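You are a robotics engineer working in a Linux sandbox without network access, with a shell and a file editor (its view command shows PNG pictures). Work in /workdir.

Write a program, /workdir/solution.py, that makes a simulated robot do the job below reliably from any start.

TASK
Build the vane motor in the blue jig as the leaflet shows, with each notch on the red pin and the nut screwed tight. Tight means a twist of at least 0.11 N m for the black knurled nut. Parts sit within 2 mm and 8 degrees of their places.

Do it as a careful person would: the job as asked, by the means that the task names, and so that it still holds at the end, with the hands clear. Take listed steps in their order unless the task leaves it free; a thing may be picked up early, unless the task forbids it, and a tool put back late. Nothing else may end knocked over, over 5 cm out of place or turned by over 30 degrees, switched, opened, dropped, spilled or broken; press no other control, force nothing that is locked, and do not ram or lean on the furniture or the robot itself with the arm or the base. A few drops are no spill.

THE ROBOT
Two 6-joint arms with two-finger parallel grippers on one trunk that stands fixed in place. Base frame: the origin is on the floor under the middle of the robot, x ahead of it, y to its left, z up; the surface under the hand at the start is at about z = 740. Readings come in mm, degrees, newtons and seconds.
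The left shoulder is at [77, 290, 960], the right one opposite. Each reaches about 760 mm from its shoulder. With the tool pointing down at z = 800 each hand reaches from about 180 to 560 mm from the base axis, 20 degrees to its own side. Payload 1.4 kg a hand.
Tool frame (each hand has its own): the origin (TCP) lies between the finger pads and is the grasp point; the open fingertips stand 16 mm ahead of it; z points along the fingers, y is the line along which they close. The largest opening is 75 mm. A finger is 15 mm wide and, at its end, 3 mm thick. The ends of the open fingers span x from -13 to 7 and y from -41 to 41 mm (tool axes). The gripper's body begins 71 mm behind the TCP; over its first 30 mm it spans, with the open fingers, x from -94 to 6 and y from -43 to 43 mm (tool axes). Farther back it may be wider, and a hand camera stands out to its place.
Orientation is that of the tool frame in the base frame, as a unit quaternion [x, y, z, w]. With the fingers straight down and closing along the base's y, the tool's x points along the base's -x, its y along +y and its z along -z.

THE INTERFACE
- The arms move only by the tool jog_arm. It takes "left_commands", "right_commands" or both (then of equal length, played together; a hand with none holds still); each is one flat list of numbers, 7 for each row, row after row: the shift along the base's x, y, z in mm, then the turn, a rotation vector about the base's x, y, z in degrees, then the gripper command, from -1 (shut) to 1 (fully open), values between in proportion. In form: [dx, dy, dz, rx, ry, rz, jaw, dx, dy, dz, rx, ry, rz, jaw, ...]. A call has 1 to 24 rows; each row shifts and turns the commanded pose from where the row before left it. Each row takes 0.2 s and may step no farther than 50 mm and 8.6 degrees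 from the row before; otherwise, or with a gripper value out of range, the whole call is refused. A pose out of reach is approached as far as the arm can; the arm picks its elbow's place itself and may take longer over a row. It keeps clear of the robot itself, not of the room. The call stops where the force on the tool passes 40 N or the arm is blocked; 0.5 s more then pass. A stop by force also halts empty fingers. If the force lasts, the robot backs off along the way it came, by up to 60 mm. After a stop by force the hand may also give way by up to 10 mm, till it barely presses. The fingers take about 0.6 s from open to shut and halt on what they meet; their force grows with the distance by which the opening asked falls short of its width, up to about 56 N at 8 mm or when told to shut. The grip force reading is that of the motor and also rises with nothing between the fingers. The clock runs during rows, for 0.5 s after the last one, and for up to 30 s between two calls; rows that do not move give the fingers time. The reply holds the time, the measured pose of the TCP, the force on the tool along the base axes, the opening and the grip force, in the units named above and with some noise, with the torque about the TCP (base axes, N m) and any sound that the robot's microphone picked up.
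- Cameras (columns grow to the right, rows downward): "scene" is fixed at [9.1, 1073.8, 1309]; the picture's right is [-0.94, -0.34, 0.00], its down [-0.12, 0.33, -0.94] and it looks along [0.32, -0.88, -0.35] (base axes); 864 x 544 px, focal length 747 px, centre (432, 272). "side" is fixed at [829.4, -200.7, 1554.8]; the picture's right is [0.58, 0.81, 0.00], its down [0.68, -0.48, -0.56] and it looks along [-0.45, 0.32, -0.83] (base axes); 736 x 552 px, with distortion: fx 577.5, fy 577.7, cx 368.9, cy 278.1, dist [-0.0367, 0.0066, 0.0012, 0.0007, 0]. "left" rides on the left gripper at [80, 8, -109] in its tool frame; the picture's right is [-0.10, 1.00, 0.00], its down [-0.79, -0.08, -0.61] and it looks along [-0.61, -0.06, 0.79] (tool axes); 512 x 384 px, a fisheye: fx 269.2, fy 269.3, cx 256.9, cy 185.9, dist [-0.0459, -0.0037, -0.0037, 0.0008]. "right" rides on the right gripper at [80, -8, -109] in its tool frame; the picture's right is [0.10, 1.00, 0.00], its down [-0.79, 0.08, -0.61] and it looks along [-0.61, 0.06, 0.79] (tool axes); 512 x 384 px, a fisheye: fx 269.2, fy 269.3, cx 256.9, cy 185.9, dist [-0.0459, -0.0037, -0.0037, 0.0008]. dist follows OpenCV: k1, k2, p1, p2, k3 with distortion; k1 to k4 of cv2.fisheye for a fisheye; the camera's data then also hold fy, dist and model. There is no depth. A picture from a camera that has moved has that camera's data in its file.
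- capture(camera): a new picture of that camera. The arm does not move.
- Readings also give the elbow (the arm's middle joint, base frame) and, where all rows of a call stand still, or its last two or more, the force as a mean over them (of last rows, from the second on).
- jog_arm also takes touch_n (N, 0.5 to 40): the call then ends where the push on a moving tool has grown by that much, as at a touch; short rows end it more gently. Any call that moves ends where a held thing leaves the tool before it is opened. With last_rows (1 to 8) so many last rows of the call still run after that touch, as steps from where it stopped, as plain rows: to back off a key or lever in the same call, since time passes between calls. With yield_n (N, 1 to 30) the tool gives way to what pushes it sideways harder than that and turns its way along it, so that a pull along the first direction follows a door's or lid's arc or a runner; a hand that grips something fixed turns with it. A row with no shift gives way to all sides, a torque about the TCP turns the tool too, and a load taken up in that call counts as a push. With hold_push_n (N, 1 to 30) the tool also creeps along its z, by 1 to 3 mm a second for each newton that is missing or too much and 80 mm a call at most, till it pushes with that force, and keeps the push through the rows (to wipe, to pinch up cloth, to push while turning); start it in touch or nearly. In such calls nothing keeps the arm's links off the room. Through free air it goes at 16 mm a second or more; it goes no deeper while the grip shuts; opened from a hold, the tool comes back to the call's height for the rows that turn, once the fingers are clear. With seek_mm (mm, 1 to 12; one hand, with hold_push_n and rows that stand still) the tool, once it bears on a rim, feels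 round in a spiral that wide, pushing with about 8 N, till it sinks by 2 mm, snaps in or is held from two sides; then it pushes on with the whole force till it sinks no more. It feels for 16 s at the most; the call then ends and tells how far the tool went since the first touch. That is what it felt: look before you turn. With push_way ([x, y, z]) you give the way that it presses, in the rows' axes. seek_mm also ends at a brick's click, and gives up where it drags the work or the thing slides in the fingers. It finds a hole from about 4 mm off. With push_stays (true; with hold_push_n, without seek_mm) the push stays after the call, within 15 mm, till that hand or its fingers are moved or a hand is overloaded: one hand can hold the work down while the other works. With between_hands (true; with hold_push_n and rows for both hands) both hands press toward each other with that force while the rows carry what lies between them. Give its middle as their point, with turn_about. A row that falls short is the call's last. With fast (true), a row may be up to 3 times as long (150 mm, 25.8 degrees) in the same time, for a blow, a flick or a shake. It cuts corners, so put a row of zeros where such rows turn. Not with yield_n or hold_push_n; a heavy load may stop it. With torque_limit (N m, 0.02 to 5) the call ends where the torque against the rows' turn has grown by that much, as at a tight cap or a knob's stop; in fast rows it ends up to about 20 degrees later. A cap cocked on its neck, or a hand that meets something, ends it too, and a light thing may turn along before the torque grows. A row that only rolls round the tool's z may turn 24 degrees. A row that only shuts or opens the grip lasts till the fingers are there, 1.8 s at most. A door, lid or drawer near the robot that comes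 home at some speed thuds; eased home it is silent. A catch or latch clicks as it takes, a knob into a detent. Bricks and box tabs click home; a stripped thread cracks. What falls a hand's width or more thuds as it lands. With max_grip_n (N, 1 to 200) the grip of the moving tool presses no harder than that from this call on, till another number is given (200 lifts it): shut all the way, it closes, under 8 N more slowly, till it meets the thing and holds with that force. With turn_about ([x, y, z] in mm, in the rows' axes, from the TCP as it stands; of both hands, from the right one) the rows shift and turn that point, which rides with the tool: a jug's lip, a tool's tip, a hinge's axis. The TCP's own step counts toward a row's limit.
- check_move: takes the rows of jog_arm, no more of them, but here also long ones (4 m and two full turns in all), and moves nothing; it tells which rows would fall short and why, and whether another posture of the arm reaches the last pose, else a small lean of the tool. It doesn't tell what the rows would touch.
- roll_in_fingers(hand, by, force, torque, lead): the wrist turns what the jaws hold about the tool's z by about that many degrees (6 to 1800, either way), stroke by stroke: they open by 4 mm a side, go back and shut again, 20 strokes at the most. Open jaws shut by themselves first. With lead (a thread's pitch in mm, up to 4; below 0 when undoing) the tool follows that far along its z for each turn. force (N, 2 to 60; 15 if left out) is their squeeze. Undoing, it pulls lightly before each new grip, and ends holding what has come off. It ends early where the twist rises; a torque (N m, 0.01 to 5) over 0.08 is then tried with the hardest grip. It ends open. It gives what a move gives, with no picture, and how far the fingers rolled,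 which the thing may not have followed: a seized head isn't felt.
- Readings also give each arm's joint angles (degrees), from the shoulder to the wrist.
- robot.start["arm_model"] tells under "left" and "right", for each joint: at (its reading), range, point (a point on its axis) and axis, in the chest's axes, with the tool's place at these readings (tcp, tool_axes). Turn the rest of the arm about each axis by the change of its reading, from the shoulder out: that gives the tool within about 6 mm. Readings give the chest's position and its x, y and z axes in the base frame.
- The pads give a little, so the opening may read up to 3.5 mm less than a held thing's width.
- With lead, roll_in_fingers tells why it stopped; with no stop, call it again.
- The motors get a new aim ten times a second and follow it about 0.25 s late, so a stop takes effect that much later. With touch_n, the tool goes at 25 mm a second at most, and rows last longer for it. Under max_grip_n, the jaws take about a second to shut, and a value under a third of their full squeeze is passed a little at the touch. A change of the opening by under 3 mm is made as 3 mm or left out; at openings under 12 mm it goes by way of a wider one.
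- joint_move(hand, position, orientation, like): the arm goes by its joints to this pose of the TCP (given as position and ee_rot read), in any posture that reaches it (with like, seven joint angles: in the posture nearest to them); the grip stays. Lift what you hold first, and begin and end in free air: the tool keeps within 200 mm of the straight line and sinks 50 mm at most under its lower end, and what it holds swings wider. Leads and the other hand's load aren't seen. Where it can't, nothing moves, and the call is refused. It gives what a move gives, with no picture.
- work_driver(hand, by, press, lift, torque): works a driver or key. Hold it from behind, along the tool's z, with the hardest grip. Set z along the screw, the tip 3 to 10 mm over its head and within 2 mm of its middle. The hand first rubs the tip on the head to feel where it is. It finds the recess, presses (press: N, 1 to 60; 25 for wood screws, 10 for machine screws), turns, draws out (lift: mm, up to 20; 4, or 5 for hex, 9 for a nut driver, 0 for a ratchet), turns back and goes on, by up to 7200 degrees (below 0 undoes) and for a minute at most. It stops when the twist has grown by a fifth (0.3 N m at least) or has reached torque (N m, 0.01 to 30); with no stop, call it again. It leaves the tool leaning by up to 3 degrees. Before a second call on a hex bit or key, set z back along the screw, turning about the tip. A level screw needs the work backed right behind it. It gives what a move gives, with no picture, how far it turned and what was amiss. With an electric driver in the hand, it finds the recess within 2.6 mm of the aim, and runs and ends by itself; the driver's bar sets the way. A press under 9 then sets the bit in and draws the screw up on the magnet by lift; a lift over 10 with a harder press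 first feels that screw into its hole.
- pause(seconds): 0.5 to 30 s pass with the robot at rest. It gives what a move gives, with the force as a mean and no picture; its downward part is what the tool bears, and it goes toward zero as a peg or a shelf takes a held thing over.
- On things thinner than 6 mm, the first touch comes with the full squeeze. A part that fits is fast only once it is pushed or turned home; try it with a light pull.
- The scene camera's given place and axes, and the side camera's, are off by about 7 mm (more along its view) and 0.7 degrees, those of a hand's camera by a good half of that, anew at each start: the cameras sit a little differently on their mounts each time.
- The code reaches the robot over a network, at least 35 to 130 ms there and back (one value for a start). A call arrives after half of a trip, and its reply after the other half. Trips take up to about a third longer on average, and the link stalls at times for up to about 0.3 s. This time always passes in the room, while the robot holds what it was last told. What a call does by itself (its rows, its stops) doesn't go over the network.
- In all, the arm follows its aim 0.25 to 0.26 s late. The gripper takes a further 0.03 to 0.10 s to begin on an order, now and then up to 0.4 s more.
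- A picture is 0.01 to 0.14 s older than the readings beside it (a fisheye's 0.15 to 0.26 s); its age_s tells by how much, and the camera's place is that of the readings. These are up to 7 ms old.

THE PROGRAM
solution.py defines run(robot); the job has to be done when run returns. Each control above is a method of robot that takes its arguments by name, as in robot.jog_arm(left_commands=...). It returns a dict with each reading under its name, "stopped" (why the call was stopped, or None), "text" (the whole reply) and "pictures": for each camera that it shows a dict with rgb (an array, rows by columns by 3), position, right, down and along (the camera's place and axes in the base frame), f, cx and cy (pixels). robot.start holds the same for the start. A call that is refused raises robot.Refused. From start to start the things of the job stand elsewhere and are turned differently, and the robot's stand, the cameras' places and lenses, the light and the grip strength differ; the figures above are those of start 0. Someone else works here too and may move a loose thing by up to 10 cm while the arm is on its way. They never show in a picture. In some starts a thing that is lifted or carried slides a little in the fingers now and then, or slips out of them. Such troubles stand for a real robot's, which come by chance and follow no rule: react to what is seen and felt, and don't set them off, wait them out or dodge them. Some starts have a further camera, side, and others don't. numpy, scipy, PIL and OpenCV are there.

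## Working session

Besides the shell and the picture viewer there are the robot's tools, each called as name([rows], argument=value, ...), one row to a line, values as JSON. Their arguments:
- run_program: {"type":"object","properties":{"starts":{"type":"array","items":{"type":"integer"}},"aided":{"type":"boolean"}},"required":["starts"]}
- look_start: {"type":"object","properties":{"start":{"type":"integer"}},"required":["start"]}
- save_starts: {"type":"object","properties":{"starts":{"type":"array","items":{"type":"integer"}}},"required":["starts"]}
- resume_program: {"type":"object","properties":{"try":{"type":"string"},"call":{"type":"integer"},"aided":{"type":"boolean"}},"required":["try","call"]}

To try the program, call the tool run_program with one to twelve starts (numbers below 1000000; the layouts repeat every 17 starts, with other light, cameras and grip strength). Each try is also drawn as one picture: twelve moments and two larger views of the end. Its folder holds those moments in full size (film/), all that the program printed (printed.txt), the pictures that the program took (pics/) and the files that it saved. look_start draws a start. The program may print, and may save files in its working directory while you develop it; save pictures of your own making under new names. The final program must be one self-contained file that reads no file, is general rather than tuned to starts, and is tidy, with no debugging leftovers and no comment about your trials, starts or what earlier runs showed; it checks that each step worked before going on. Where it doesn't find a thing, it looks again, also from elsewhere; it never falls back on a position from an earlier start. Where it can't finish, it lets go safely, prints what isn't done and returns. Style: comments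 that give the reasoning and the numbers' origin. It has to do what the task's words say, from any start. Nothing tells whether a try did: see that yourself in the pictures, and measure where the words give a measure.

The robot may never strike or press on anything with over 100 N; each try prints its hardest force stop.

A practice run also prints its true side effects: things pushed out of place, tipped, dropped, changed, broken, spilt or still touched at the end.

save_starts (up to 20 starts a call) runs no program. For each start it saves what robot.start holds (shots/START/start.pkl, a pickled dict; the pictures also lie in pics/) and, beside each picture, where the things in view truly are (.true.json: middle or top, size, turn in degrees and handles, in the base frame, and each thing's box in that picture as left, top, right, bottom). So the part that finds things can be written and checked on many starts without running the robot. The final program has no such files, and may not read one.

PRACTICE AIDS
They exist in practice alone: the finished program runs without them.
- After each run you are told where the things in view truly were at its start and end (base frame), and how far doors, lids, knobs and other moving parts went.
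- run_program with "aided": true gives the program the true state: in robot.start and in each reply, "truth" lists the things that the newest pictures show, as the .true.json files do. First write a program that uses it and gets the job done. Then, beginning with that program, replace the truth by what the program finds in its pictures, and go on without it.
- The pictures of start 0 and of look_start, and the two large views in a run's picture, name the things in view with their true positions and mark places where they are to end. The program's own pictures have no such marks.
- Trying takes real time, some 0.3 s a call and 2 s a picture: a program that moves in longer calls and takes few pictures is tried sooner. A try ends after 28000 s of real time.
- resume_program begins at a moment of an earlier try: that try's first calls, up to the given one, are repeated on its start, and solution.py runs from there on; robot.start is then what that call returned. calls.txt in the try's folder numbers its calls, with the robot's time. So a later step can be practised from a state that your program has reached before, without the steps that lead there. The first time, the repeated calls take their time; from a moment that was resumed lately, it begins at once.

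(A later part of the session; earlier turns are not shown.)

```bash
cd /workdir && sed -n 1,300p src/g_job.py
```

```text
# ---------------------------------------------------------------- taking a thing and seating it

def report(twist):  # DEBUG
    return (twist * [1, 1, 1, 57.3, 57.3, 57.3]).round(1)  # DEBUG


SIGHT = rotation([0, -np.arctan2(80, 125), 0])  # tool axes, turned so that z runs from the camera to the fingertips


class Hole:
    """Where round the believed place the way in may lie, given the spots that were tried in vain."""

    SPOTS = np.stack(np.meshgrid(*[np.arange(-3, 3.1, 0.25)] * 2), -1).reshape(-1, 2)

    def __init__(self, play):
        self.play, self.chance = play, np.exp(-0.5 * (self.SPOTS ** 2).sum(1))

    def missed(self, spot):
        self.chance *= 1 - 0.6 * np.exp(-0.5 * (((self.SPOTS - spot) / self.play) ** 2).sum(1))

    def likeliest(self):
        return self.SPOTS[self.chance.argmax()]


class Hand:
    """One arm's dealings with one thing."""

    def __init__(self, bench, way):
        self.bench, self.way, self.arm, self.thing = bench, way, way.arm, way.thing
        self.shape, self.part = way.thing.shape, PARTS[way.thing.shape]
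        self.held = self.gripped = inverse(way.hold)  # the thing in the tool frame: now, and at the grip
        self.jig = bench.calibration.jig  # as this hand's newest picture shows it
        self.seat, self.touched = way.seat, False
        self.place = inverse(self.jig) @ way.seat.frame

    def holding(self):
        """The pads give, so the opening reads up to 3.5 mm under the width."""
        return self.arm.jaw == -1 and max(1.5, self.part.width - 4.5) < self.arm.opening < self.part.width + 2

    def hover(self):
        """Looks down on the thing from the safe height."""
        self.bench.call(self.arm)
        self.arm.set_jaw(75)
        frame = self.thing.frame
        self.arm.travel(raised(frame @ self.way.hold, max(30, SAFE - frame[2, 3] - self.part.tips)))
        if not self.bench.check_round(self.thing, self.arm.look()):
            self.thing.balked.append(heading(self.arm.tool()))
            raise Lost(f'the {self.shape.name} is not where it was')

    def feel_bench(self):
        """Finds a small thing's distance: it lies where the line of sight meets the bench that the tips touch."""
        arm = self.arm
        if arm.touch_down(raised(self.thing.frame @ self.way.hold, -self.part.tips)):
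            picture = arm.look()
            level = min(carry(picture.tool, picture.fingers.corners(side))[:, 2].min() for side in (1, -1))
            sight = self.thing.frame[:3, 3] - picture.camera[:3, 3]
            guess = pose(sight * (level - self.thing.frame[2, 3]) / sight[2]) @ self.thing.frame
            fit = best_fit(self.shape, search(self.shape, guess, picture, 4, 0.8) + [guess], picture,
                           spread([3, 3, 0.1], 0.3), blockers=self.bench.things(self.thing))
            print('   felt', fit.count, round(fit.support, 2), report(gap(self.thing.frame, fit.frame)), 'level', round(level, 1), arm.reply[arm.hand + '_ft_force'])  # DEBUG
            if fit.support > 0.5:
                self.bench.update(self.thing, fit.frame)

    def close_in(self):
        """Brings the open fingers round the thing, until they stand well for the grip.

        The fingers centre the thing between them, and the picture tells where it sits along
        them. But a thin part needs the right height, and a vane needs the right corner.
        """
        arm, part, goal = self.arm, self.part, self.thing.frame @ self.way.hold
        allowed = np.array([1.2, 2.5, 3.0] if self.shape is VANE else [2.0, 2.5, 1.2 if part.top - part.tips < 8 else 2.5])
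        for attempt in range(7):
            miss = gap(goal, arm.tool())
            along = miss[:3] @ upright(0, 0, 0, heading(arm.tool()))[:3, :3] + 1.5 * UP * (self.shape is VANE)
            print('   at', along.round(1), report(miss)[3:])  # DEBUG
            if (np.abs(along) < allowed * (1 + attempt / 5)).all():
                return
            if attempt > 0 and along[2] > 6:
                break
            if np.abs(along[:2]).max() < 4 and abs(along[2]) < allowed[2]:
                arm.peck(goal, TIPS.mean(0), 0, False)
            else:
                arm.drop_in(goal)
        self.thing.balked.append(heading(goal))
        raise Trouble(f'the fingers do not get round the {self.shape.name}')

    def take(self):
        arm, part, hold = self.arm, self.part, self.way.hold
        arm.set_jaw(part.wide)
        arm.travel(raised(self.thing.frame @ hold, part.top - part.tips + 11))
        before, picture = self.thing.frame, arm.look()
        there = self.bench.check(self.thing, picture, 10)
        if self.shape in (NUT, UPTURNED):
            self.bench.check_nut(self.thing, picture)
        if self.thing.shape is not self.shape or abs(yaw_of(inverse(before) @ self.thing.frame)) > 20:
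            raise Trouble(f'the {self.shape.name} is turned otherwise than it seemed from above')
        if not there:
            raise Lost(f'the {self.shape.name} is not where it was')
        if part.small and self.thing.frame[2, 3] < TABLE + 10:
            self.feel_bench()
            arm.drop_in(self.thing.frame @ hold)
        else:
            arm.line(self.thing.frame @ hold, 50)
        self.close_in()
        arm.grip(0)
        arm.play(max_grip_n=200)
        print('   gripped', arm.opening, arm.reply[arm.hand + '_finger_force'])  # DEBUG
        picture = arm.look()
        if not self.holding():
            self.thing.balked.append(heading(picture.tool))
            raise Lost(f'the fingers shut without the {self.shape.name}')
        if self.thing.slot is not None:
            self.bench.check(self.thing, picture, 4)
        self.gripped = inverse(picture.tool) @ self.thing.frame
        self.gripped[1, 3] = 0
        self.see_held(picture, [(pose(SIGHT[:, 0] * x), 0.05) for x in (-3, -1.5, 1.5, 3)], 0)
        if self.shape in PLATES:
            frame = picture.tool @ self.held
            self.held = inverse(picture.tool) @ to_notch(frame, picture, frame)
        self.gripped = self.held
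        self.thing.slot, self.thing.balked, arm.load = None, [], part.weight

    def see_held(self, picture, changes, strictness):
        """Measures how the thing sits in the fingers: as at the grip, or after one of the changes.

        The smaller the thing, the less one picture tells about its distance, so there each fit
        keeps to its guess. A change has to earn its handicap in support, and each millimetre
        by which a guess needs correcting counts against it by the strictness.
        """
        if not self.holding():
            raise Lost(f'the {self.shape.name} is not in the fingers')
        doubt, axes = spread([1.2, 0.5, self.part.width / 100], [1, 1.5, 1.5]), picture.tool[:3, :3] @ SIGHT
        self.held, least, samples = self.gripped, 0, 0
        for change, handicap in [(np.eye(4), 0), *changes] * (self.shape is not VANE):  # a vane hardly shows
            guess = picture.tool @ change @ self.gripped
            fit = Fit(self.shape, guess, [picture], doubt, axes)
            samples = samples or fit.count + 5  # a guess gains nothing by hiding the edges that speak against it
            merit = min(fit.support, fit.found.sum() / samples) - handicap - strictness * abs(gap(guess, fit.frame)[:3] @ axes[:, 0])
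            if handicap == 0 or merit > least and fit.support > 0.5: print('   held', fit.count, round(fit.support, 2), report(gap(self.gripped, inverse(picture.tool) @ fit.frame)), 'total', report(gap(inverse(self.way.hold), inverse(picture.tool) @ fit.frame)), 'anew' * (handicap > 0), round(merit, 2))  # DEBUG
            if merit > least and fit.support > 0.5:
                self.held, least = inverse(picture.tool) @ fit.frame, merit
            if handicap == 0 and merit > 0.75:
                break
        LOG.notes.append(('held', len(LOG.log), self.shape.name, inverse(picture.camera) @ picture.tool @ self.held, inverse(picture.camera) @ picture.tool @ self.gripped))  # DEBUG

    def see_jig(self, picture, span=0):
        """Fits the jig, so that the arm's remaining errors drop out of the place of the seat."""
        blockers = self.bench.stack(self.jig) + [Thing(self.shape, picture.tool @ self.held)] * self.holding()
        guesses = [self.jig] + (search(JIG, self.jig, picture, span, 1.5) if span else [])
        fit = best_fit(JIG, guesses, picture, spread(3, 0.7), blockers=blockers, reach=6)
        print('   jig', fit.count, round(fit.support, 2), report(gap(self.jig, fit.frame)), 'tilt', round(tilt_of(fit.frame), 2))  # DEBUG
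        LOG.notes.append(('jig', len(LOG.log), 'jig', inverse(picture.camera) @ fit.frame))  # DEBUG
        if fit.support > 0.5:
            self.jig = fit.frame
        if self.shape is VANE:  # the rotor has some play in its socket
            rotor = self.bench.built[2]
            blockers = [thing for thing in blockers if thing.shape is not ROTOR]
            fit = Fit(ROTOR, self.jig @ rotor.frame, [picture], spread([0.7, 0.7, 0.3], [0.2, 0.2, 4]), blockers=blockers)
            print('   rotor', fit.count, round(fit.support, 2), report(gap(self.jig @ rotor.frame, fit.frame)))  # DEBUG
            if fit.support > 0.6:
                frame = inverse(self.jig) @ fit.frame
                frame = upright(*np.clip(frame[:2, 3], -0.8, 0.8), rotor.frame[2, 3], yaw_of(frame))
                self.place, rotor.frame = frame @ inverse(rotor.frame) @ self.place, frame

    def see(self, span=0):
        """The thing may slide toward the fingertips, and once it has met something, swing between the pads."""
        picture, middle = self.arm.look(), pose(TIPS.mean(0))
        slides = [(pose(UP * slide), 0.05) for slide in (2, 4, 6)]
        swings = [(moved(middle, np.radians([0, 0, 0, 0, swing, 0])) @ inverse(middle), 0.15)
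                  for swing in (-20, -12, -6, 6, 12, 20) if self.touched]
        self.see_held(picture, slides + swings, 0.2)
        self.see_jig(picture, span)
        drift = self.way.hold @ self.held
        if tilt_of(drift) > 10 or (self.part.period and abs(yaw_of(drift)) > 15):
            raise Trouble(f'the {self.shape.name} sits askew in the fingers')

    def target(self, rise, spot=(0, 0)):
        """The tool's pose that holds the thing this far over its seat."""
        return self.jig @ raised(self.place, rise) @ pose((*spot, 0)) @ inverse(self.held)

    def miss(self):
        """How far the thing is from its seat, as a twist in the seat's axes."""
        return gap(np.eye(4), inverse(self.jig @ self.place) @ self.arm.tool() @ self.held)

    def approach(self):
        """Looks from well over the jig, and comes down to the gate; the aim is set right before anything is near."""
        arm, seat = self.arm, self.seat
        arm.travel(self.target(seat.clear + 16), self.part.tips)
        self.see(8)
        arm.follow([arm.reaching(self.target(rise)) for rise in sorted({seat.gate + 5, seat.clear + 5})[::-1]], 60)
        self.see()

    def press(self, ledge):
        """Follows the thing down for as long as it sinks, and returns the height at which it stops."""
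        while max(0.5, self.seat.aim + 2.5) < (rise := self.miss()[2]) < ledge - 1:
            ledge = rise
            self.arm.line(self.target(max(rise - 14, self.seat.aim)), 40, False)
            print('  lower', report(self.miss()), self.arm.reply[self.arm.hand + '_ft_force'])  # DEBUG
        return rise

    def insert(self):
        """Pecks at the gate until the thing goes in, and so on at every later ledge, until it is seated."""
        arm, seat = self.arm, self.seat
        self.approach()
        ledge, hole, blocked = seat.gate, Hole(seat.play), False
        for attempt in range(24):
            miss, spot = self.miss(), hole.likeliest()
            askew = np.hypot(*(miss[:2] - spot)) > 3.5 or np.degrees(np.hypot(*miss[3:5])) > (3 if self.shape is VANE else 1.5) + attempt / 8
            print('  over', round(ledge, 1), report(miss), spot, 'askew' * int(askew), 'high' * int(miss[2] > seat.gate + 11))  # DEBUG
            if miss[2] > seat.gate + 11:  # it has come down on the end of the thread
                self.approach()
                continue
            if askew:
                arm.drop_in(self.target(ledge + 4, spot))
            else:
                lift = blocked or miss[2] < ledge + 1.5
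                arm.peck(self.target(ledge, spot), self.held[:3, 3], min(8, ledge - seat.aim), lift)
                self.touched = True
                print('  peck', report(self.miss()), arm.reply[arm.hand + '_ft_force'])  # DEBUG
                if (rise := self.press(ledge)) < ledge - 2.5:
                    ledge, hole = rise, Hole(seat.play)
            blocked = not askew
            self.see()
            # The fingers may be what stops it: a thing that stays a little high, but right
            # over its seat, is let go in the end, and the look afterward decides.
            miss = self.miss()
            if miss[2] < seat.loose + 1.5 * (attempt > 5 and np.hypot(*miss[:2]) < 0.8):
                return
            if blocked:
                hole.missed(miss[:2])
        raise Trouble(f'the {self.shape.name} does not go in')

    def set_down(self, seat):
        """Stands the thing on the bench, going down until it no longer follows."""
        self.place = inverse(self.jig) @ seat.frame
        self.arm.travel(self.target(12), 35)  # of all things the rotor hangs lowest
        self.arm.touch_down(self.target(0))
        print('  set down', report(gap(self.jig @ self.place, self.arm.tool() @ self.held)), self.arm.reply[self.arm.hand + '_ft_force'], np.degrees(self.arm.joints).round())  # DEBUG
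        self.let_go(self.part.wide)

    def put_aside(self):
        """Stands the thing at the free place that this grip reaches best."""
        grips, obstacles = self.way.grips, self.bench.obstacles(self.thing)
        tables = [(grips.taking(stop, obstacles)[self.way.grip[0]], stop) for stop in self.bench.stops(self.thing)]
        costs, stop = min(tables, key=lambda pair: pair[0].min())
        self.set_down(Seat(stop @ upright(0, 0, 0, (costs.argmin() - self.way.grip[1]) * grips.step)))

    def let_go(self, opening):
        """Opens the fingers and draws them straight up, clear of the thing."""
        arm = self.arm
        self.thing.frame = arm.tool() @ self.held
        self.bench.update(self.thing, self.thing.frame)
        arm.load = 0
        arm.grip(opening)
        arm.line(raised(arm.tool(), max(25, self.shape.high[2] - self.part.tips + 10)), 60)
        arm.grip(75)
        arm.play()

    def lies_home(self, picture):
        """Whether a picture shows the part in its seat. If it shows it higher up, that place is kept."""
        home, blockers = self.jig @ self.place, [Thing(JIG, self.jig), *self.bench.stack(self.jig)]
        if self.shape is VANE:  # its edges are lost in the slot's, but its red top is plain
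            top = carry(home, [[x, y, 23.6] for x in range(-4, 5, 2) for y in (-1, 0, 1)])
            red = picture.red(top) & picture.in_view(top, blockers)
            print('  placed', red.sum(), round(red.mean(), 2), report(np.zeros(6)), [(t['centre'], t['yaw'], t['tilt']) for t in LOG.log[-1][2].get('truth', []) if 'vane' in t['name'] and t['centre'][2] > 770])  # DEBUG
            LOG.notes.append(('placed', len(LOG.log), 'vane'))  # DEBUG
            return red.sum() >= 4
        fit = best_fit(self.shape, [raised(home, rise) for rise in (0, 2, 4, 7)], picture,
                       spread([0.7, 0.7, 1.5], [2, 2, 4]), blockers=blockers)
        print('  placed', fit.count, round(fit.support, 2), report(gap(home, fit.frame)), [(t['centre'], t['yaw'], t['tilt']) for t in LOG.log[-1][2].get('truth', []) if t['name'].split()[-1] in self.shape.name and t['centre'][2] > 760])  # DEBUG
        LOG.notes.append(('placed', len(LOG.log), self.shape.name, inverse(picture.camera) @ fit.frame))  # DEBUG
        if fit.support < 0.5:
            return False
        if self.shape is NUT:  # the bearing has much its outline; only the nut is a third as bright as the plate
            top, plate = (picture.colours(carry(fit.frame, hoop(*circle)))[:, 0] for circle in ((9, 16), (24, -11)))
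            if np.median(top) > 0.42 * np.percentile(plate, 75):
                return False
        self.bench.update(self.thing, fit.frame)
        if self.shape is ROTOR:  # its square has some play in the socket
            self.place = self.place @ upright(0, 0, 0, yaw_of(inverse(home) @ fit.frame))
        return gap(home, fit.frame)[2] < 2

    def verify(self):
        """Looks whether the part lies home, if need be from more sides; if so it counts as built in."""
        for view in [None, *self.bench.views_of(self.arm, self.jig @ self.place, 3)]:
            if view is not None:
                self.arm.travel(view)
            picture = self.arm.look()
            self.see_jig(picture, 0 if view is None else 8)
            if self.lies_home(picture):
                self.bench.loose.remove(self.thing)
                self.bench.built.append(Thing(self.shape, upright(*self.place[:3, 3], yaw_of(self.place))))
                return
        raise Trouble(f'the {self.shape.name} does not lie home')


class Spanner(Hand):
    """Screws the nut down in strokes, as far round as an arm can go without letting go."""

    TRAVEL, PITCH = 8, 1.25  # from where the nut catches down to the bearing, and of the thread
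```

```bash
cd /workdir && sed -n 300,540p src/g_job.py
```

```text
    TRAVEL, PITCH = 8, 1.25  # from where the nut catches down to the bearing, and of the thread
    OPENING = 50
    # The robot's stop goes by the torque beyond its own friction, so 0.16 N m pass the 0.11 asked.
    # At this squeeze the pads slip near 0.27 N m, which keeps a late stop from harming the thread.
    TORQUE, SQUEEZE = 0.16, 40

    def __init__(self, bench):
        grips, frame = Grips(bench.arms, NUT), raised(bench.calibration.jig @ bench.built.pop().frame, -self.TRAVEL)
        grip, sweep = grips.longest_turn(frame, (0, self.TRAVEL), self.OPENING, bench.obstacles())
        super().__init__(bench, Way(0, Thing(NUT, frame), grips, grip, Seat(frame)))
        self.sweep, self.rise = min(sweep - YAW_STEP, 200), self.TRAVEL
        self.idle = [0.1]  # torque readings of strokes that ran free: the wrist's own friction
        print('== spanner call', LOG.base + len(LOG.log), self.arm.hand, grips.kinds[grip[0]][1:], 'cost 0 sweep', self.sweep)  # DEBUG
        if self.sweep < 40:
            raise Trouble('no arm can turn the nut')

    def arc(self, end, rise):
        """Joint waypoints round the shaft, to this many degrees clockwise from the start of a stroke."""
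        start = wrapped(-yaw_of(inverse(self.jig @ self.place) @ self.arm.tool() @ self.held) - 100) + 100
        return [self.arm.reaching(self.jig @ self.place @ upright(0, 0, rise, -angle) @ self.way.hold)
                for angle in np.linspace(start, end, int(abs(end - start) / 10) + 2)[1:]]

    def measure(self):
        """Finds how high the nut still stands, and brings the open fingers round it."""
        picture = self.arm.look()
        self.see_jig(picture, 6)
        seat = self.jig @ self.place
        fit = best_fit(NUT, [raised(seat, self.rise + change) for change in (0, -2, 2)], picture, spread([0.4, 0.4, 3], 0.3))
        if fit.support > 0.45:
            self.rise = np.clip(gap(seat, fit.frame)[2], 0, self.TRAVEL)
        print('  nut', fit.count, round(fit.support, 2), round(gap(seat, fit.frame)[2], 1), 'hand', report(self.miss()), [(t['centre'][2], t['yaw']) for t in LOG.log[-1][2].get('truth', []) if 'nut' in t['name']])  # DEBUG
        for _ in range(3):
            if np.abs(self.miss()[:3] - UP * self.rise).max() > 2.5:
                self.arm.drop_in(self.target(self.rise))

    def stroke(self, degrees, speed):
        """Grips, turns, lets go and turns back; tells whether the nut resisted."""
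        arm = self.arm
        arm.grip(0)
        arm.play(max_grip_n=self.SQUEEZE)
        if not self.holding():
            raise Trouble('the fingers shut without the nut')
        self.rise = max(0, self.rise - degrees / 360 * self.PITCH)
        stop = arm.follow(self.arc(degrees, self.rise - 1), speed, False, torque_limit=self.TORQUE)
        # The robot may miss a twist that rises within a row; then the reading at the end shows it.
        twist = arm.reply[arm.hand + '_ft_torque'][2]
        resisted = 'torque' in stop or 'left the tool' in stop or twist > np.median(self.idle) + self.TORQUE
        self.idle += [twist] * (not stop and not resisted)
        resisted &= self.holding()  # fingers that have slid off the top tell nothing
        print('   stroke', degrees, report(self.miss()), arm.reply[arm.hand + '_ft_force'], twist, arm.opening, arm.reply[arm.hand + '_finger_force'], stop[:90] or None)  # DEBUG
        arm.grip(self.OPENING)
        arm.play()
        arm.follow(self.arc(0, self.rise))
        return resisted

    def tighten(self):
        """The nut is tight when it is seen down on the bearing and resists two strokes in a row.

        Pads that slip fast over the knurl may show little torque, so near the end every
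        other stroke is a short, slow one.
        """
        self.bench.call(self.arm)
        self.arm.set_jaw(self.OPENING)
        self.arm.travel(self.target(self.rise + 10))
        self.see_jig(self.arm.look(), 8)
        self.arm.line(self.target(self.rise), 50)
        resisted, short = 0, False
        for _ in range(int(self.TRAVEL / self.PITCH * 360 / self.sweep) + 24):
            self.measure()
            if resisted > 1 and self.rise < 2:
                return
            if resisted > 3:
                raise Trouble(f'the nut jams {self.rise:.0f} mm over the bearing')
            short = resisted > 0 or (self.rise < 1.2 and not short)
            resisted = resisted + 1 if self.stroke(*((30, 20) if short else (self.sweep, 160))) else 0
        raise Trouble('the nut does not get tight')


# ---------------------------------------------------------------- the job

def stacked(height, clear, gate, loose=1.5):
    """A seat on the jig's axis, from heights over the bench."""
    return Seat(upright(0, 0, height), clear - height, gate - height, loose)


# The leaflet's order. The posts end at 67, the rotor's body at 57.5, its shaft at 70.5, its thread
# at 84. The fingers cannot follow the upper bearing into its pocket, nor a vane into its slot:
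# those are let go once they are guided, and slide the rest of the way.
STEPS = [(BEARING, stacked(21, 67, 24, 1.6)), (LOWER_PLATE, stacked(24, 67, 67)), (ROTOR, stacked(8, 34, 34)),
         (CYLINDER, stacked(34, 84, 67)), *[(VANE, Seat(None, 23.3, 23.3, 19.5, 17, (1.0, 0.5)))] * 4,
         (UPPER_PLATE, stacked(58, 84, 70.5)), (BEARING, stacked(63, 84, 70.5, 5)), (NUT, stacked(79, 84, 84, 2.5))]
PATIENCE = 12  # mishaps in one job, after which it is given up


class Job:
    def __init__(self, robot):
        self.arms = [Arm(robot, hand) for hand in ('left', 'right')]
        self.bench = Bench(self.arms)
        self.hand, self.spanner, self.failures = None, None, 0

    def seats(self, shape, seat):
        """The places that are still open for this shape."""
        jig = self.bench.calibration.jig
        if isinstance(shape, Fallen):  # it is first righted on the bench, and taken anew from there
            thing = next(thing for thing in self.bench.loose if thing.shape is shape)
            return [Seat(stop @ upright(0, 0, 0, yaw) @ shape.swung) for stop in self.bench.stops(thing) for yaw in (0, 180)]
        if shape is not VANE:
            return [seat.at(jig @ seat.frame)]
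        slots = [self.bench.built[2].frame @ upright(0, 0, 26.2, yaw) @ pose((14.7, 0, 0)) for yaw in range(0, 360, 90)]
        return [seat.at(jig @ slot) for slot in slots if all(apart(slot, part.frame) > 7 for part in self.bench.built)]

    def plan(self, shape, seat):
        """The next move: straight into the jig, or if that is too awkward, to a stop on the bench."""
        bench, grips, seats = self.bench, Grips(self.arms, shape), self.seats(shape, seat)
        things = [thing for thing in bench.loose if thing.shape is shape]
        things = [thing for thing in things if apart(thing.frame, bench.calibration.jig) < 45] or things
        taking = [grips.taking(thing.frame, bench.obstacles(thing), thing.balked) for thing in things]
        putting = [grips.putting(seat, bench.obstacles(things[0])) for seat in seats]
        ways = [[grips.best_way(thing, seat, take, put, grips.turns()) for seat, put in zip(seats, putting)]
                for thing, take in zip(things, taking)]
        # The vanes are paired with the slots so that none is left with a slot that it cannot reach.
        count = min(len(things), len(seats))
        pairings = [list(zip(some, others)) for some in itertools.combinations(range(len(things)), count)
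                    for others in itertools.permutations(range(len(seats)), count)]
        pairs = min(pairings, key=lambda pairs: sum(min(ways[t][s].cost, 20) for t, s in pairs))
        t, s = min(pairs, key=lambda pair: ways[pair[0]][pair[1]].cost)
        best, thing, put = ways[t][s], things[t], putting[s] if shape is VANE else np.min(putting, axis=0)
        # A stop is a second move, which counts as much as a cost of 3.
        if best.cost > taking[t].min() + put.min() + 3:
            for stop in bench.stops(thing):
                stopping = grips.taking(stop, bench.obstacles(thing))
                way = grips.by_way_of(thing, Seat(stop), taking[t], stopping, put)
                way.cost += 3
                best = min(best, way, key=lambda way: way.cost)
        if best.cost == np.inf and self.arms[0].bend > 15:
            for arm in self.arms:  # better a shaky arm than none
                arm.bend -= 7
            return self.plan(shape, seat)
        if best.cost == np.inf:
            raise Trouble(f'no arm can bring the {shape.name} to the jig')
        best.taking = taking[t][best.grip]
        return best

    def move(self, shape, seat):
        """Makes one move; the plan is made anew if the close look shows things otherwise."""
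        shape = next(thing.shape for thing in self.bench.loose if thing.shape.name == shape.name)
        for _ in range(3):
            way = self.plan(shape, seat)
            print('==', shape.name + ' off its foot' * isinstance(shape, Fallen), 'call', LOG.base + len(LOG.log), way.arm.hand, way.grips.kinds[way.grip[0]][1:], 'cost', round(way.cost, 1), 'at', way.thing.frame[:2, 3].round(), 'to', way.seat.frame[:3, 3].round(), 'yaws', [round(heading(f @ way.hold)) for f in (way.thing.frame, way.seat.frame)])  # DEBUG
            self.hand = hand = Hand(self.bench, way)
            hand.hover()
            costs = way.grips.taking(way.thing.frame, self.bench.obstacles(way.thing), way.thing.balked)
            if costs[way.grip] < way.taking + 0.8:
                break
        hand.take()
        if way.seat.gate == 0:
            return hand.set_down(way.seat)
        checkpoint(self)  # DEBUG
        hand.insert()
        hand.let_go(hand.part.ajar)
        hand.verify()

    def tighten(self):
        self.hand = self.spanner
        self.hand.tighten()

    def free_hand(self):
        """Takes the working hand up, and stands what it still holds on the bench."""
        hand = self.hand
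        if hand is self.spanner or not hand.holding():
            hand.arm.load = 0
            if hand.arm.jaw == -1:
                hand.arm.grip(hand.part.ajar)
            hand.arm.line(raised(hand.arm.tool(), 30), 60, False)
        else:
            hand.put_aside()

    def recover(self, trouble):
        """Puts things right for another try of the step that went wrong."""
        self.failures += 1
        if self.hand is None or self.failures > PATIENCE:
            raise trouble
        print(f'Trying again, because {trouble}.')
        print('!!', trouble)  # DEBUG
        try:
            self.free_hand()
        except Trouble as further:
            return self.recover(further)
        if isinstance(trouble, Lost) and self.hand is not self.spanner:
            self.bench.seek(self.hand.thing)

    def attempt(self, step, *arguments):
        """Tries one step and tells whether it worked."""
        checkpoint(self)  # DEBUG
        self.hand = None
        try:
            step(*arguments)
        except Trouble as trouble:
            self.recover(trouble)
            return False
        return True

    def build(self):
        self.bench.survey()
        while len(self.bench.built) < len(STEPS):
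            if self.spanner: break  # DEBUG
            self.attempt(self.move, *STEPS[len(self.bench.built)])
        if self.spanner: self.bench.built.append(Thing(NUT, raised(self.spanner.place, 8)))  # DEBUG
        self.spanner = Spanner(self.bench)
        while not self.attempt(self.tighten):
            pass
        self.hand = None

    def left_to_do(self):
        parts = [] if self.spanner else [shape.name for shape, _ in STEPS[len(self.bench.built):]]
        return ', '.join([f'fit the {name}' for name in parts] + ['tighten the nut'])

    def withdraw(self):
        """Stands down whatever is still held, and takes both hands away from the work."""
        if self.hand is not None:
            self.free_hand()
        for arm in self.arms:
            self.bench.park(arm)


def run(robot):
    job = Job(robot) if not RESUME else resumed(robot)
    try:
        job.build()
    except Trouble as trouble:
        print(f'Not done: {job.left_to_do()}. Stopped because {trouble}.')
    try:
        job.withdraw()
    except Trouble as trouble:
        print(f'Not done: take the hands away. Stopped because {trouble}.')
```

```bash
cd /workdir && ls runs/035_start230 runs/035_start232 && cat runs/035_start230/printed.txt | head -40 && grep -n "" runs/035_start230/trace.txt | tail -70 | cut -c1-220
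```

```text
runs/035_start230:
calls.txt
ck_36.pkl
ck_46.pkl
ck_59.pkl
ck_67.pkl
ck_80.pkl
ck_90.pkl
film
film.png
log.pkl
pics
printed.txt
solution.py
trace.txt

runs/035_start232:
calls.txt
ck_112.pkl
ck_119.pkl
ck_137.pkl
ck_144.pkl
ck_173.pkl
ck_181.pkl
ck_195.pkl
ck_204.pkl
ck_227.pkl
ck_236.pkl
ck_247.pkl
ck_256.pkl
ck_266.pkl
ck_279.pkl
ck_290.pkl
ck_305.pkl
ck_316.pkl
ck_329.pkl
ck_346.pkl
ck_357.pkl
ck_42.pkl
ck_423.pkl
ck_487.pkl
ck_52.pkl
ck_561.pkl
ck_620.pkl
ck_63.pkl
ck_71.pkl
ck_83.pkl
ck_91.pkl
film
film.png
log.pkl
pics
printed.txt
solution.py
trace.txt
Not done: fit the rotor, fit the cylinder, fit the vane, fit the vane, fit the vane, fit the vane, fit the upper plate, fit the bearing, fit the nut, tighten the nut. Stopped because no arm can bring the rotor to the jig.
calls 91 cpu 88
30:     bearing [ 293.5 -228.5] 0.54 [(0.87, 0), (0.8, 0)]  0.92
31:     bearing [316.  46.] 0.21 [(0.31, 0), (0.19, 0)]  0.01
32:     bearing [ 293.5 -228.5] 0.54 [(0.87, 0), (0.8, 0)]  0.92
33:     bearing [316.  46.] 0.21 [(0.31, 0), (0.19, 0)]  0.01
34:     bearing [515.5 212.5] 0.19 [(0.2, 0), (0.53, 0)]  0.22
35:     cylinder [223. 133.] 0.7 [(0.96, -24), (0.98, -19)]  1.17
36:     cylinder [500.5 203.5] 0.25 [(0.25, -173), (0.31, -120)]  0.03
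37:     cylinder [ 509.5 -135.5] 0.23 [(0.4, -29), (0.32, 98)]  0.09
38:     rotor [221.5 -98. ] 0.72 [(0.84, 11), (0.9, 11)]  1.08
39:     rotor [ 281.5 -209. ] 0.24 [(0.31, 39), (0.45, 21)]  0.12
40:     rotor [ 248.5 -114.5] 0.23 [(0.3, 76), (0.15, 11)]  -0.05
41:     nut [224.5  56.5] 0.71 [(0.87, 0), (0.87, 0)]  1.08
42:     nut [514.   68.5] 0.23 [(0.5, 0), (0.56, 0)]  0.26
43:     nut [512.5 -99.5] 0.17 [(0.37, 0), (0.38, 0)]  0.05
44:   pockets [np.float64(0.03), np.float64(0.36)]
45:== bearing call 36 right (8, 1.6666666666666665) cost 1.1 at [ 294. -228.] to [342. 106. 761.] yaws [6, 97]
46:   check bearing 223 0.93 [ 0.8 -0.8 -1.9 -0.   0.  -0. ] z 738.1 notch 0.94
47:   check bearing 178 0.89 [ 1.4  1.1 -0.7  0.1 -0.  -0. ] z 737.4 notch 0.94
48:   felt 192 0.75 [-1.2 -0.2  1.1 -0.   0.1 -0. ] level 738.5 [-4.1, 0.2, 18.3]
49:   at [-1.1 -0.1 -0.6] [-0.   0.3  0.3]
50:   gripped 26.7 52.0
51:   held 152 0.74 [-0.6 -0.4 -0.3  0.2  0.5 -0.1] total [-1.5 -0.4 -0.7  0.2  0.3 -0. ]  0.74
52:!! adrift 47 [ 4.2  2.7 11.8  0.9 -0.8 -0.3] [ 56.  59.  44.  69.  86. -39.]
53:   held 154 0.81 [-0.3  0.3 -0.2 -0.1 -0.8  0. ] total [-1.8 -0.1 -0.9  0.1 -0.6 -0. ]  0.74
54:   jig 627 0.92 [-0.9  1.6  1.9  0.2  0.2  0.1] tilt 0.29
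55:   held 155 0.56 [ 0.3  0.2  0.2  0.4  0.5 -0.2] total [-1.2 -0.2 -0.5  0.5  0.7 -0.3]  0.49
56:   jig 604 0.85 [-0.6  0.8  0.2 -0.2  0.   0.1] tilt 0.23
57:  over 3 [-1.5 -0.6 11.7 -0.9  0.6 -0. ] [0. 0.]  
58:  peck [-0.4  0.6  1.2 -0.3  0.5  0.1] [-0.6, -0.3, 1.5]
59:  lower [-0.2 -1.1 -0.2 -0.3  0.1 -0.1] [1.8, 3.6, 2.0]
60:   held 154 0.71 [ 0.3  0.2  0.2  0.4  0.4 -0.2] total [-1.2 -0.2 -0.5  0.5  0.6 -0.3]  0.63
61:   jig 580 0.85 [ 1.5 -0.9 -0.1  0.1  0.1 -0.2] tilt 0.36
62:   jig 623 0.87 [-0.3  0.5  0.3 -0.  -0.1  0.1] tilt 0.31
63:  placed 151 0.84 [-0.2  0.2 -0.6 -1.9 -0.4  0. ] [([350.0, 100.0, 765.0], -113.0, 0)]
64:== lower plate call 59 left (0, 1.0) cost 0.1 at [247. 220.] to [342. 106. 764.] yaws [-96, -89]
65:   check cylinder 288 0.98 [ 0.   2.3  0.3  0.2 -0.2 -4.1] z 740.3 notch 0.4
66:   notch -1.0 0.52 before 0.0
67:   check lower plate 129 0.92 [ 1.7  0.8  0.7 -0.1 -0.  -1. ] z 740.7 notch 0.0
68:   notch 0.0 0.55 before -0.7
69:   check lower plate 195 0.92 [ 0.6 -0.5  2.2  0.  -0.3  0.7] z 743.0 notch 0.67
70:   at [-0.6 -0.4 -0.7] [ 0.   0.2 -0.3]
71:   gripped 57.3 51.2
72:   held 165 0.88 [-0.2  0.1 -0.5 -0.3  0.1  0.4] total [-0.6  0.1 -0.9 -0.5  0.1 -0. ]  0.88
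73:   notch -0.5 0.33 before 0.0
74:   held 165 0.83 [ 0.2  0.  -0.2 -0.2  0.3 -0.1] total [-0.4  0.1 -1.1 -0.6  0.4  0.4]  0.82
75:   jig 398 0.92 [ 0.5  0.9  2.3 -0.  -0.2 -0.2] tilt 0.18
76:   held 165 0.84 [ 0.2 -0.  -0.2 -0.1  0.2 -0.2] total [-0.5  0.1 -1.1 -0.6  0.3  0.3]  0.84
77:   jig 401 0.92 [ 0.1  0.1 -0.4  0.  -0.1  0.1] tilt 0.31
78:  over 43 [-1.4 -1.8 48.6  0.   0.3 -0. ] [0. 0.]  
79:  peck [ 0.5  0.9 36.6  1.2 -0.9  0. ] [-1.7, 1.9, -0.7]
80:  lower [-0.   0.3 21.8 -0.   0.  -0. ] [1.3, -1.2, -1.1]
81:  lower [-0.1 -0.8  8.2 -0.1  0.1  0.2] [0.4, -0.9, 0.5]
82:  lower [-1.1  0.2  1.2 -0.3  0.1 -0.1] [0.5, -0.5, 3.7]
83:  lower [ 0.3 -0.8  1.1 -0.2  0.2  0.1] [-3.0, 1.6, 1.4]
84:   held 167 0.83 [ 0.1 -0.  -0.1  0.1  0.5 -0.6] total [-0.5  0.1 -1.  -0.4  0.6 -0.1]  0.82
85:   jig 491 0.85 [ 0.6 -0.1  0.7  0.1  0.1  0. ] tilt 0.23
86:   jig 630 0.83 [-0.4  0.1  0.1  0.   0.1 -0.1] tilt 0.15
87:  placed 188 0.91 [ 0.3  0.4  0.2 -0.1  0.   0.7] [([350.0, 100.0, 769.0], -90.0, 180)]
88:== rotor call 80 left (0, 1.0) cost 0.1 at [223. -97.] to [342. 106. 748.] yaws [-7, 73]
89:   check holder 202 0.88 [-0.4  0.2  2.4  0.4  0.6 -0.1] z 742.4 notch 0.0
90:   check rotor 188 0.16 [ -2.2 -15.7  -0.    0.   -0.1  70.1] z 740.0 notch 0.18
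91:Trying again, because the rotor is not where it was.
92:!! the rotor is not where it was
93:     rotor [ 178. -131.] 0.27 [(0.23, 60), (0.16, 1)]  -0.03
94:     rotor [370.  -60.5] 0.27 [(0.31, 59), (0.19, 30)]  0.01
95:     rotor [190.  -21.5] 0.26 [(0.21, 81), (0.18, 10)]  -0.04
96:    fallen rotor [ 202.  -156.5] 1.16 [(0.67, -112), (0.73, -111)] [0.76 0.74] 1.03
97:    fallen rotor [265.  -24.5] 0.94 [(0.33, 1), (0.28, 1)] [0.27 0.28] -0.42
98:    fallen rotor [407.5 -48.5] 0.92 [(0.51, -25), (0.35, 4)] [0.45 0.39] 0.09
99:Not done: fit the rotor, fit the cylinder, fit the vane, fit the vane, fit the vane, fit the vane, fit the upper plate, fit the bearing, fit the nut, tighten the nut. Stopped because no arm can bring the rotor to the 
```

```bash
cd /workdir && cat dev/calls.py dev/t51.py dev/off.py
```

```text
"""calls.py RUN first last: readings per call"""
import pickle,sys,numpy as np
st,log,notes=pickle.load(open(f'/workdir/runs/{sys.argv[1]}/log.pkl','rb'))
for i in range(int(sys.argv[2]),int(sys.argv[3])+1):
    if i>len(log): break
    n,k,r=log[i-1]
    if n=='capture': print(i,'capture',k['camera']); continue
    h=k.get('hand') or ('right' if 'right_commands' in k else 'left')
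    print(i,n[:5],h[0],len(k.get(h+'_commands',[]))//7,r[h+'_position'],r[h+'_joint angles'],r[h+'_ft_force'],r[h+'_grip_width'],(r['stopped'] or '')[:40])
exec(open('/workdir/dev/off.py').read())
# t51.py RUN call... : raw pictures side by side
run=sys.argv[1]; st,log,notes=pickle.load(open(f'/workdir/runs/{run}/log.pkl','rb')); ims=[]
for c in map(int,sys.argv[2:]):
    while log[c-1][0]!='capture': c+=1
    k,r=log[c-1][1:]; im=r['pictures'][k['camera']]['rgb'][:300].copy(); cv2.putText(im,str(c),(5,20),0,.6,(255,255,0),2); ims.append(im)
save(ims,min(3,len(ims)))
import pickle,time,sys,glob,re
for f in sorted(glob.glob('/workdir/src/*.py')): exec(compile(open(f).read(),f,'exec'))
np.set_printoptions(precision=2,suppress=True,linewidth=200)
def load(run):
    st,log,notes=pickle.load(open(f'/workdir/runs/{run}/log.pkl','rb'))
    class R: start=st
    arms=[Arm(R,h) for h in('left','right')]; pics=[]
    for i,(name,k,r) in enumerate(log):
        if name=='capture':
            A=arms[k['camera']=='right']; p=Picture(A,r['pictures'][A.hand]); p.call=i+1; pics.append(p)
        elif 'left_position' in r:
            for A in arms: A.note(r)
    return st,log,notes,arms,pics
def draw(p,items,centre=None,half=90,scale=4,gamma=.7):
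    if centre is None: x0,y0,x1,y1=0,0,512,280
    else:
        u=p.project(np.array(centre,float)[None])[0]; x0=int(np.clip(u[0]-half,0,512-2*half)); y0=int(np.clip(u[1]-half,0,384-2*half)); x1,y1=x0+2*half,y0+2*half
    im=cv2.resize(((p.rgb[y0:y1,x0:x1]/255)**gamma*255).astype(np.uint8),None,fx=scale,fy=scale,interpolation=cv2.INTER_CUBIC)
    for k,(sh,fr,*bl) in enumerate(items):
        P=usable_edges(sh,fr,p,bl[0] if bl else ())[0]
        for u in p.project(carry(fr,P))[::2]: cv2.circle(im,tuple(int(v) for v in np.round((u-[x0,y0]+.5)*scale-.5)),1,[(255,0,255),(0,255,0),(255,255,0)][k%3],-1)
    return im
def save(ims,cols,name='/workdir/pics/f.png'):
    ims=list(ims)
    while len(ims)%cols: ims.append(ims[0]*0)
    cv2.imwrite(name,np.vstack([np.hstack(ims[i:i+cols]) for i in range(0,len(ims),cols)])[...,::-1])
import io
def ck(run,n):
    n=max(c for c in (int(re.findall(r'ck_(\d+)',f)[0]) for f in glob.glob(f'/workdir/runs/{run}/ck_*')) if c<=n)
    class U(pickle.Unpickler):
        def persistent_load(s,k): return globals().get(k)
    return U(open(f'/workdir/runs/{run}/ck_{n}.pkl','rb')).load()[0]
def pictures_of(run,job,first=0,last=10**6):
    st,log,notes=pickle.load(open(f'/workdir/runs/{run}/log.pkl','rb')); pics={}
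    for i,(name,k,r) in enumerate(log):
        if name=='capture':
            if first<=i+1<=last: A=job.arms[k['camera']=='right']; pics[i+1]=Picture(A,r['pictures'][A.hand]); pics[i+1].truth=r.get('truth')
        elif 'left_position' in r and i<last:
            for A in job.arms: A.note(r)
    return log,notes,pics
def scatter(x,y,title,xr,yr,c=None,size=(400,330)):
    im=np.full((size[1],size[0],3),255,np.uint8); P=lambda a,b:(int((a-xr[0])/(xr[1]-xr[0])*size[0]),int((yr[1]-b)/(yr[1]-yr[0])*size[1]))
    for v in np.arange(np.ceil(xr[0]),xr[1]): cv2.line(im,P(v,yr[0]),P(v,yr[1]),(220,)*3 if v else (120,)*3)
    for v in np.arange(np.ceil(yr[0]*2)/2,yr[1],.5): cv2.line(im,P(xr[0],v),P(xr[1],v),(220,)*3 if v else (120,)*3)
    for i,(a,b) in enumerate(zip(x,y)):
        t=0.5 if c is None else float(np.clip(c[i],0,1)); cv2.circle(im,P(a,b),2,(int(255*t),int(160*(1-abs(2*t-1))),int(255*(1-t))),-1)
    cv2.putText(im,title,(4,14),0,.5,(0,0,0),1); cv2.rectangle(im,(0,0),(size[0]-1,size[1]-1),(0,0,0)); return im
SURVEYS={s:glob.glob(f'/workdir/runs/01[56]_start{102+s}')[0].split('/')[-1] for s in range(17)}
def things_of(truths):
    T={}
    for tr in truths:
        for t in (tr or []): T[(t['name'],round(t['centre'][0]/6),round(t['centre'][1]/6))]=t
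    out=[]
    for (n,*_),t in T.items():
        c=t['centre']
        sh={'ball bearing':BEARING,'black knurled nut':NUT,'bronze end plate':LOWER_PLATE if t.get('tilt',0)>90 else UPPER_PLATE,'dark motor cylinder':CYLINDER,'slotted rotor':ROTOR,'fibre vane':VANE,'nylon parts holder':HOLDER}.get(n)
        if sh and not any(o.shape is sh and np.hypot(*(o.frame[:2,3]-c[:2]))<5 for o in out): out.append(Thing(sh,upright(c[0],c[1],744 if sh is VANE else 740,t['yaw']+(-90 if sh is HOLDER else 180))@pose((-29*(sh is HOLDER),0,0))))
    return out
def surveyed(s):
    run=SURVEYS[s]; st,log,notes=pickle.load(open(f'/workdir/runs/{run}/log.pkl','rb')); job=ck(run,len(log)); b=job.bench
    b.holder=b.loose[0]; P=np.concatenate([carry(t.frame,t.shape.points) for t in b.things()]); b.corners=np.array([P.min(0),P.max(0)])
    for t in b.loose:
        if not hasattr(t,'slot'): t.slot=None
        t.balked=[]
    for a in job.arms: a.bend=29
    b.edge=b.calibration.jig[1,3]+178; job.spanner=None; job.failures=0
    return job
class _L:
    log=[]; notes=[]; base=0
LOG=_L
def drawfit(p,shape,frame,box=(0,0,512,280),scale=3,blockers=(),gamma=.8):
    x0,y0,x1,y1=box
    im=cv2.resize(((p.rgb[y0:y1,x0:x1]/255)**gamma*255).astype(np.uint8),None,fx=scale,fy=scale,interpolation=cv2.INTER_CUBIC)
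    P,T,S=usable_edges(shape,frame,p,blockers); px,n,_=p.across(carry(frame,P),T@frame[:3,:3].T); off,st=p.nearest_edges(px,n,3)
    c=lambda u:tuple(int(v) for v in np.round((u-[x0,y0]+.5)*scale-.5))
    for u,nn,o,s in zip(px,n,off,st):
        if s>0: cv2.line(im,c(u),c(u+nn*o*3),(0,0,255),1)
        cv2.circle(im,c(u),1,(0,200,0) if s>0 and abs(o)<.8 else (255,0,255),-1)
    return im
```

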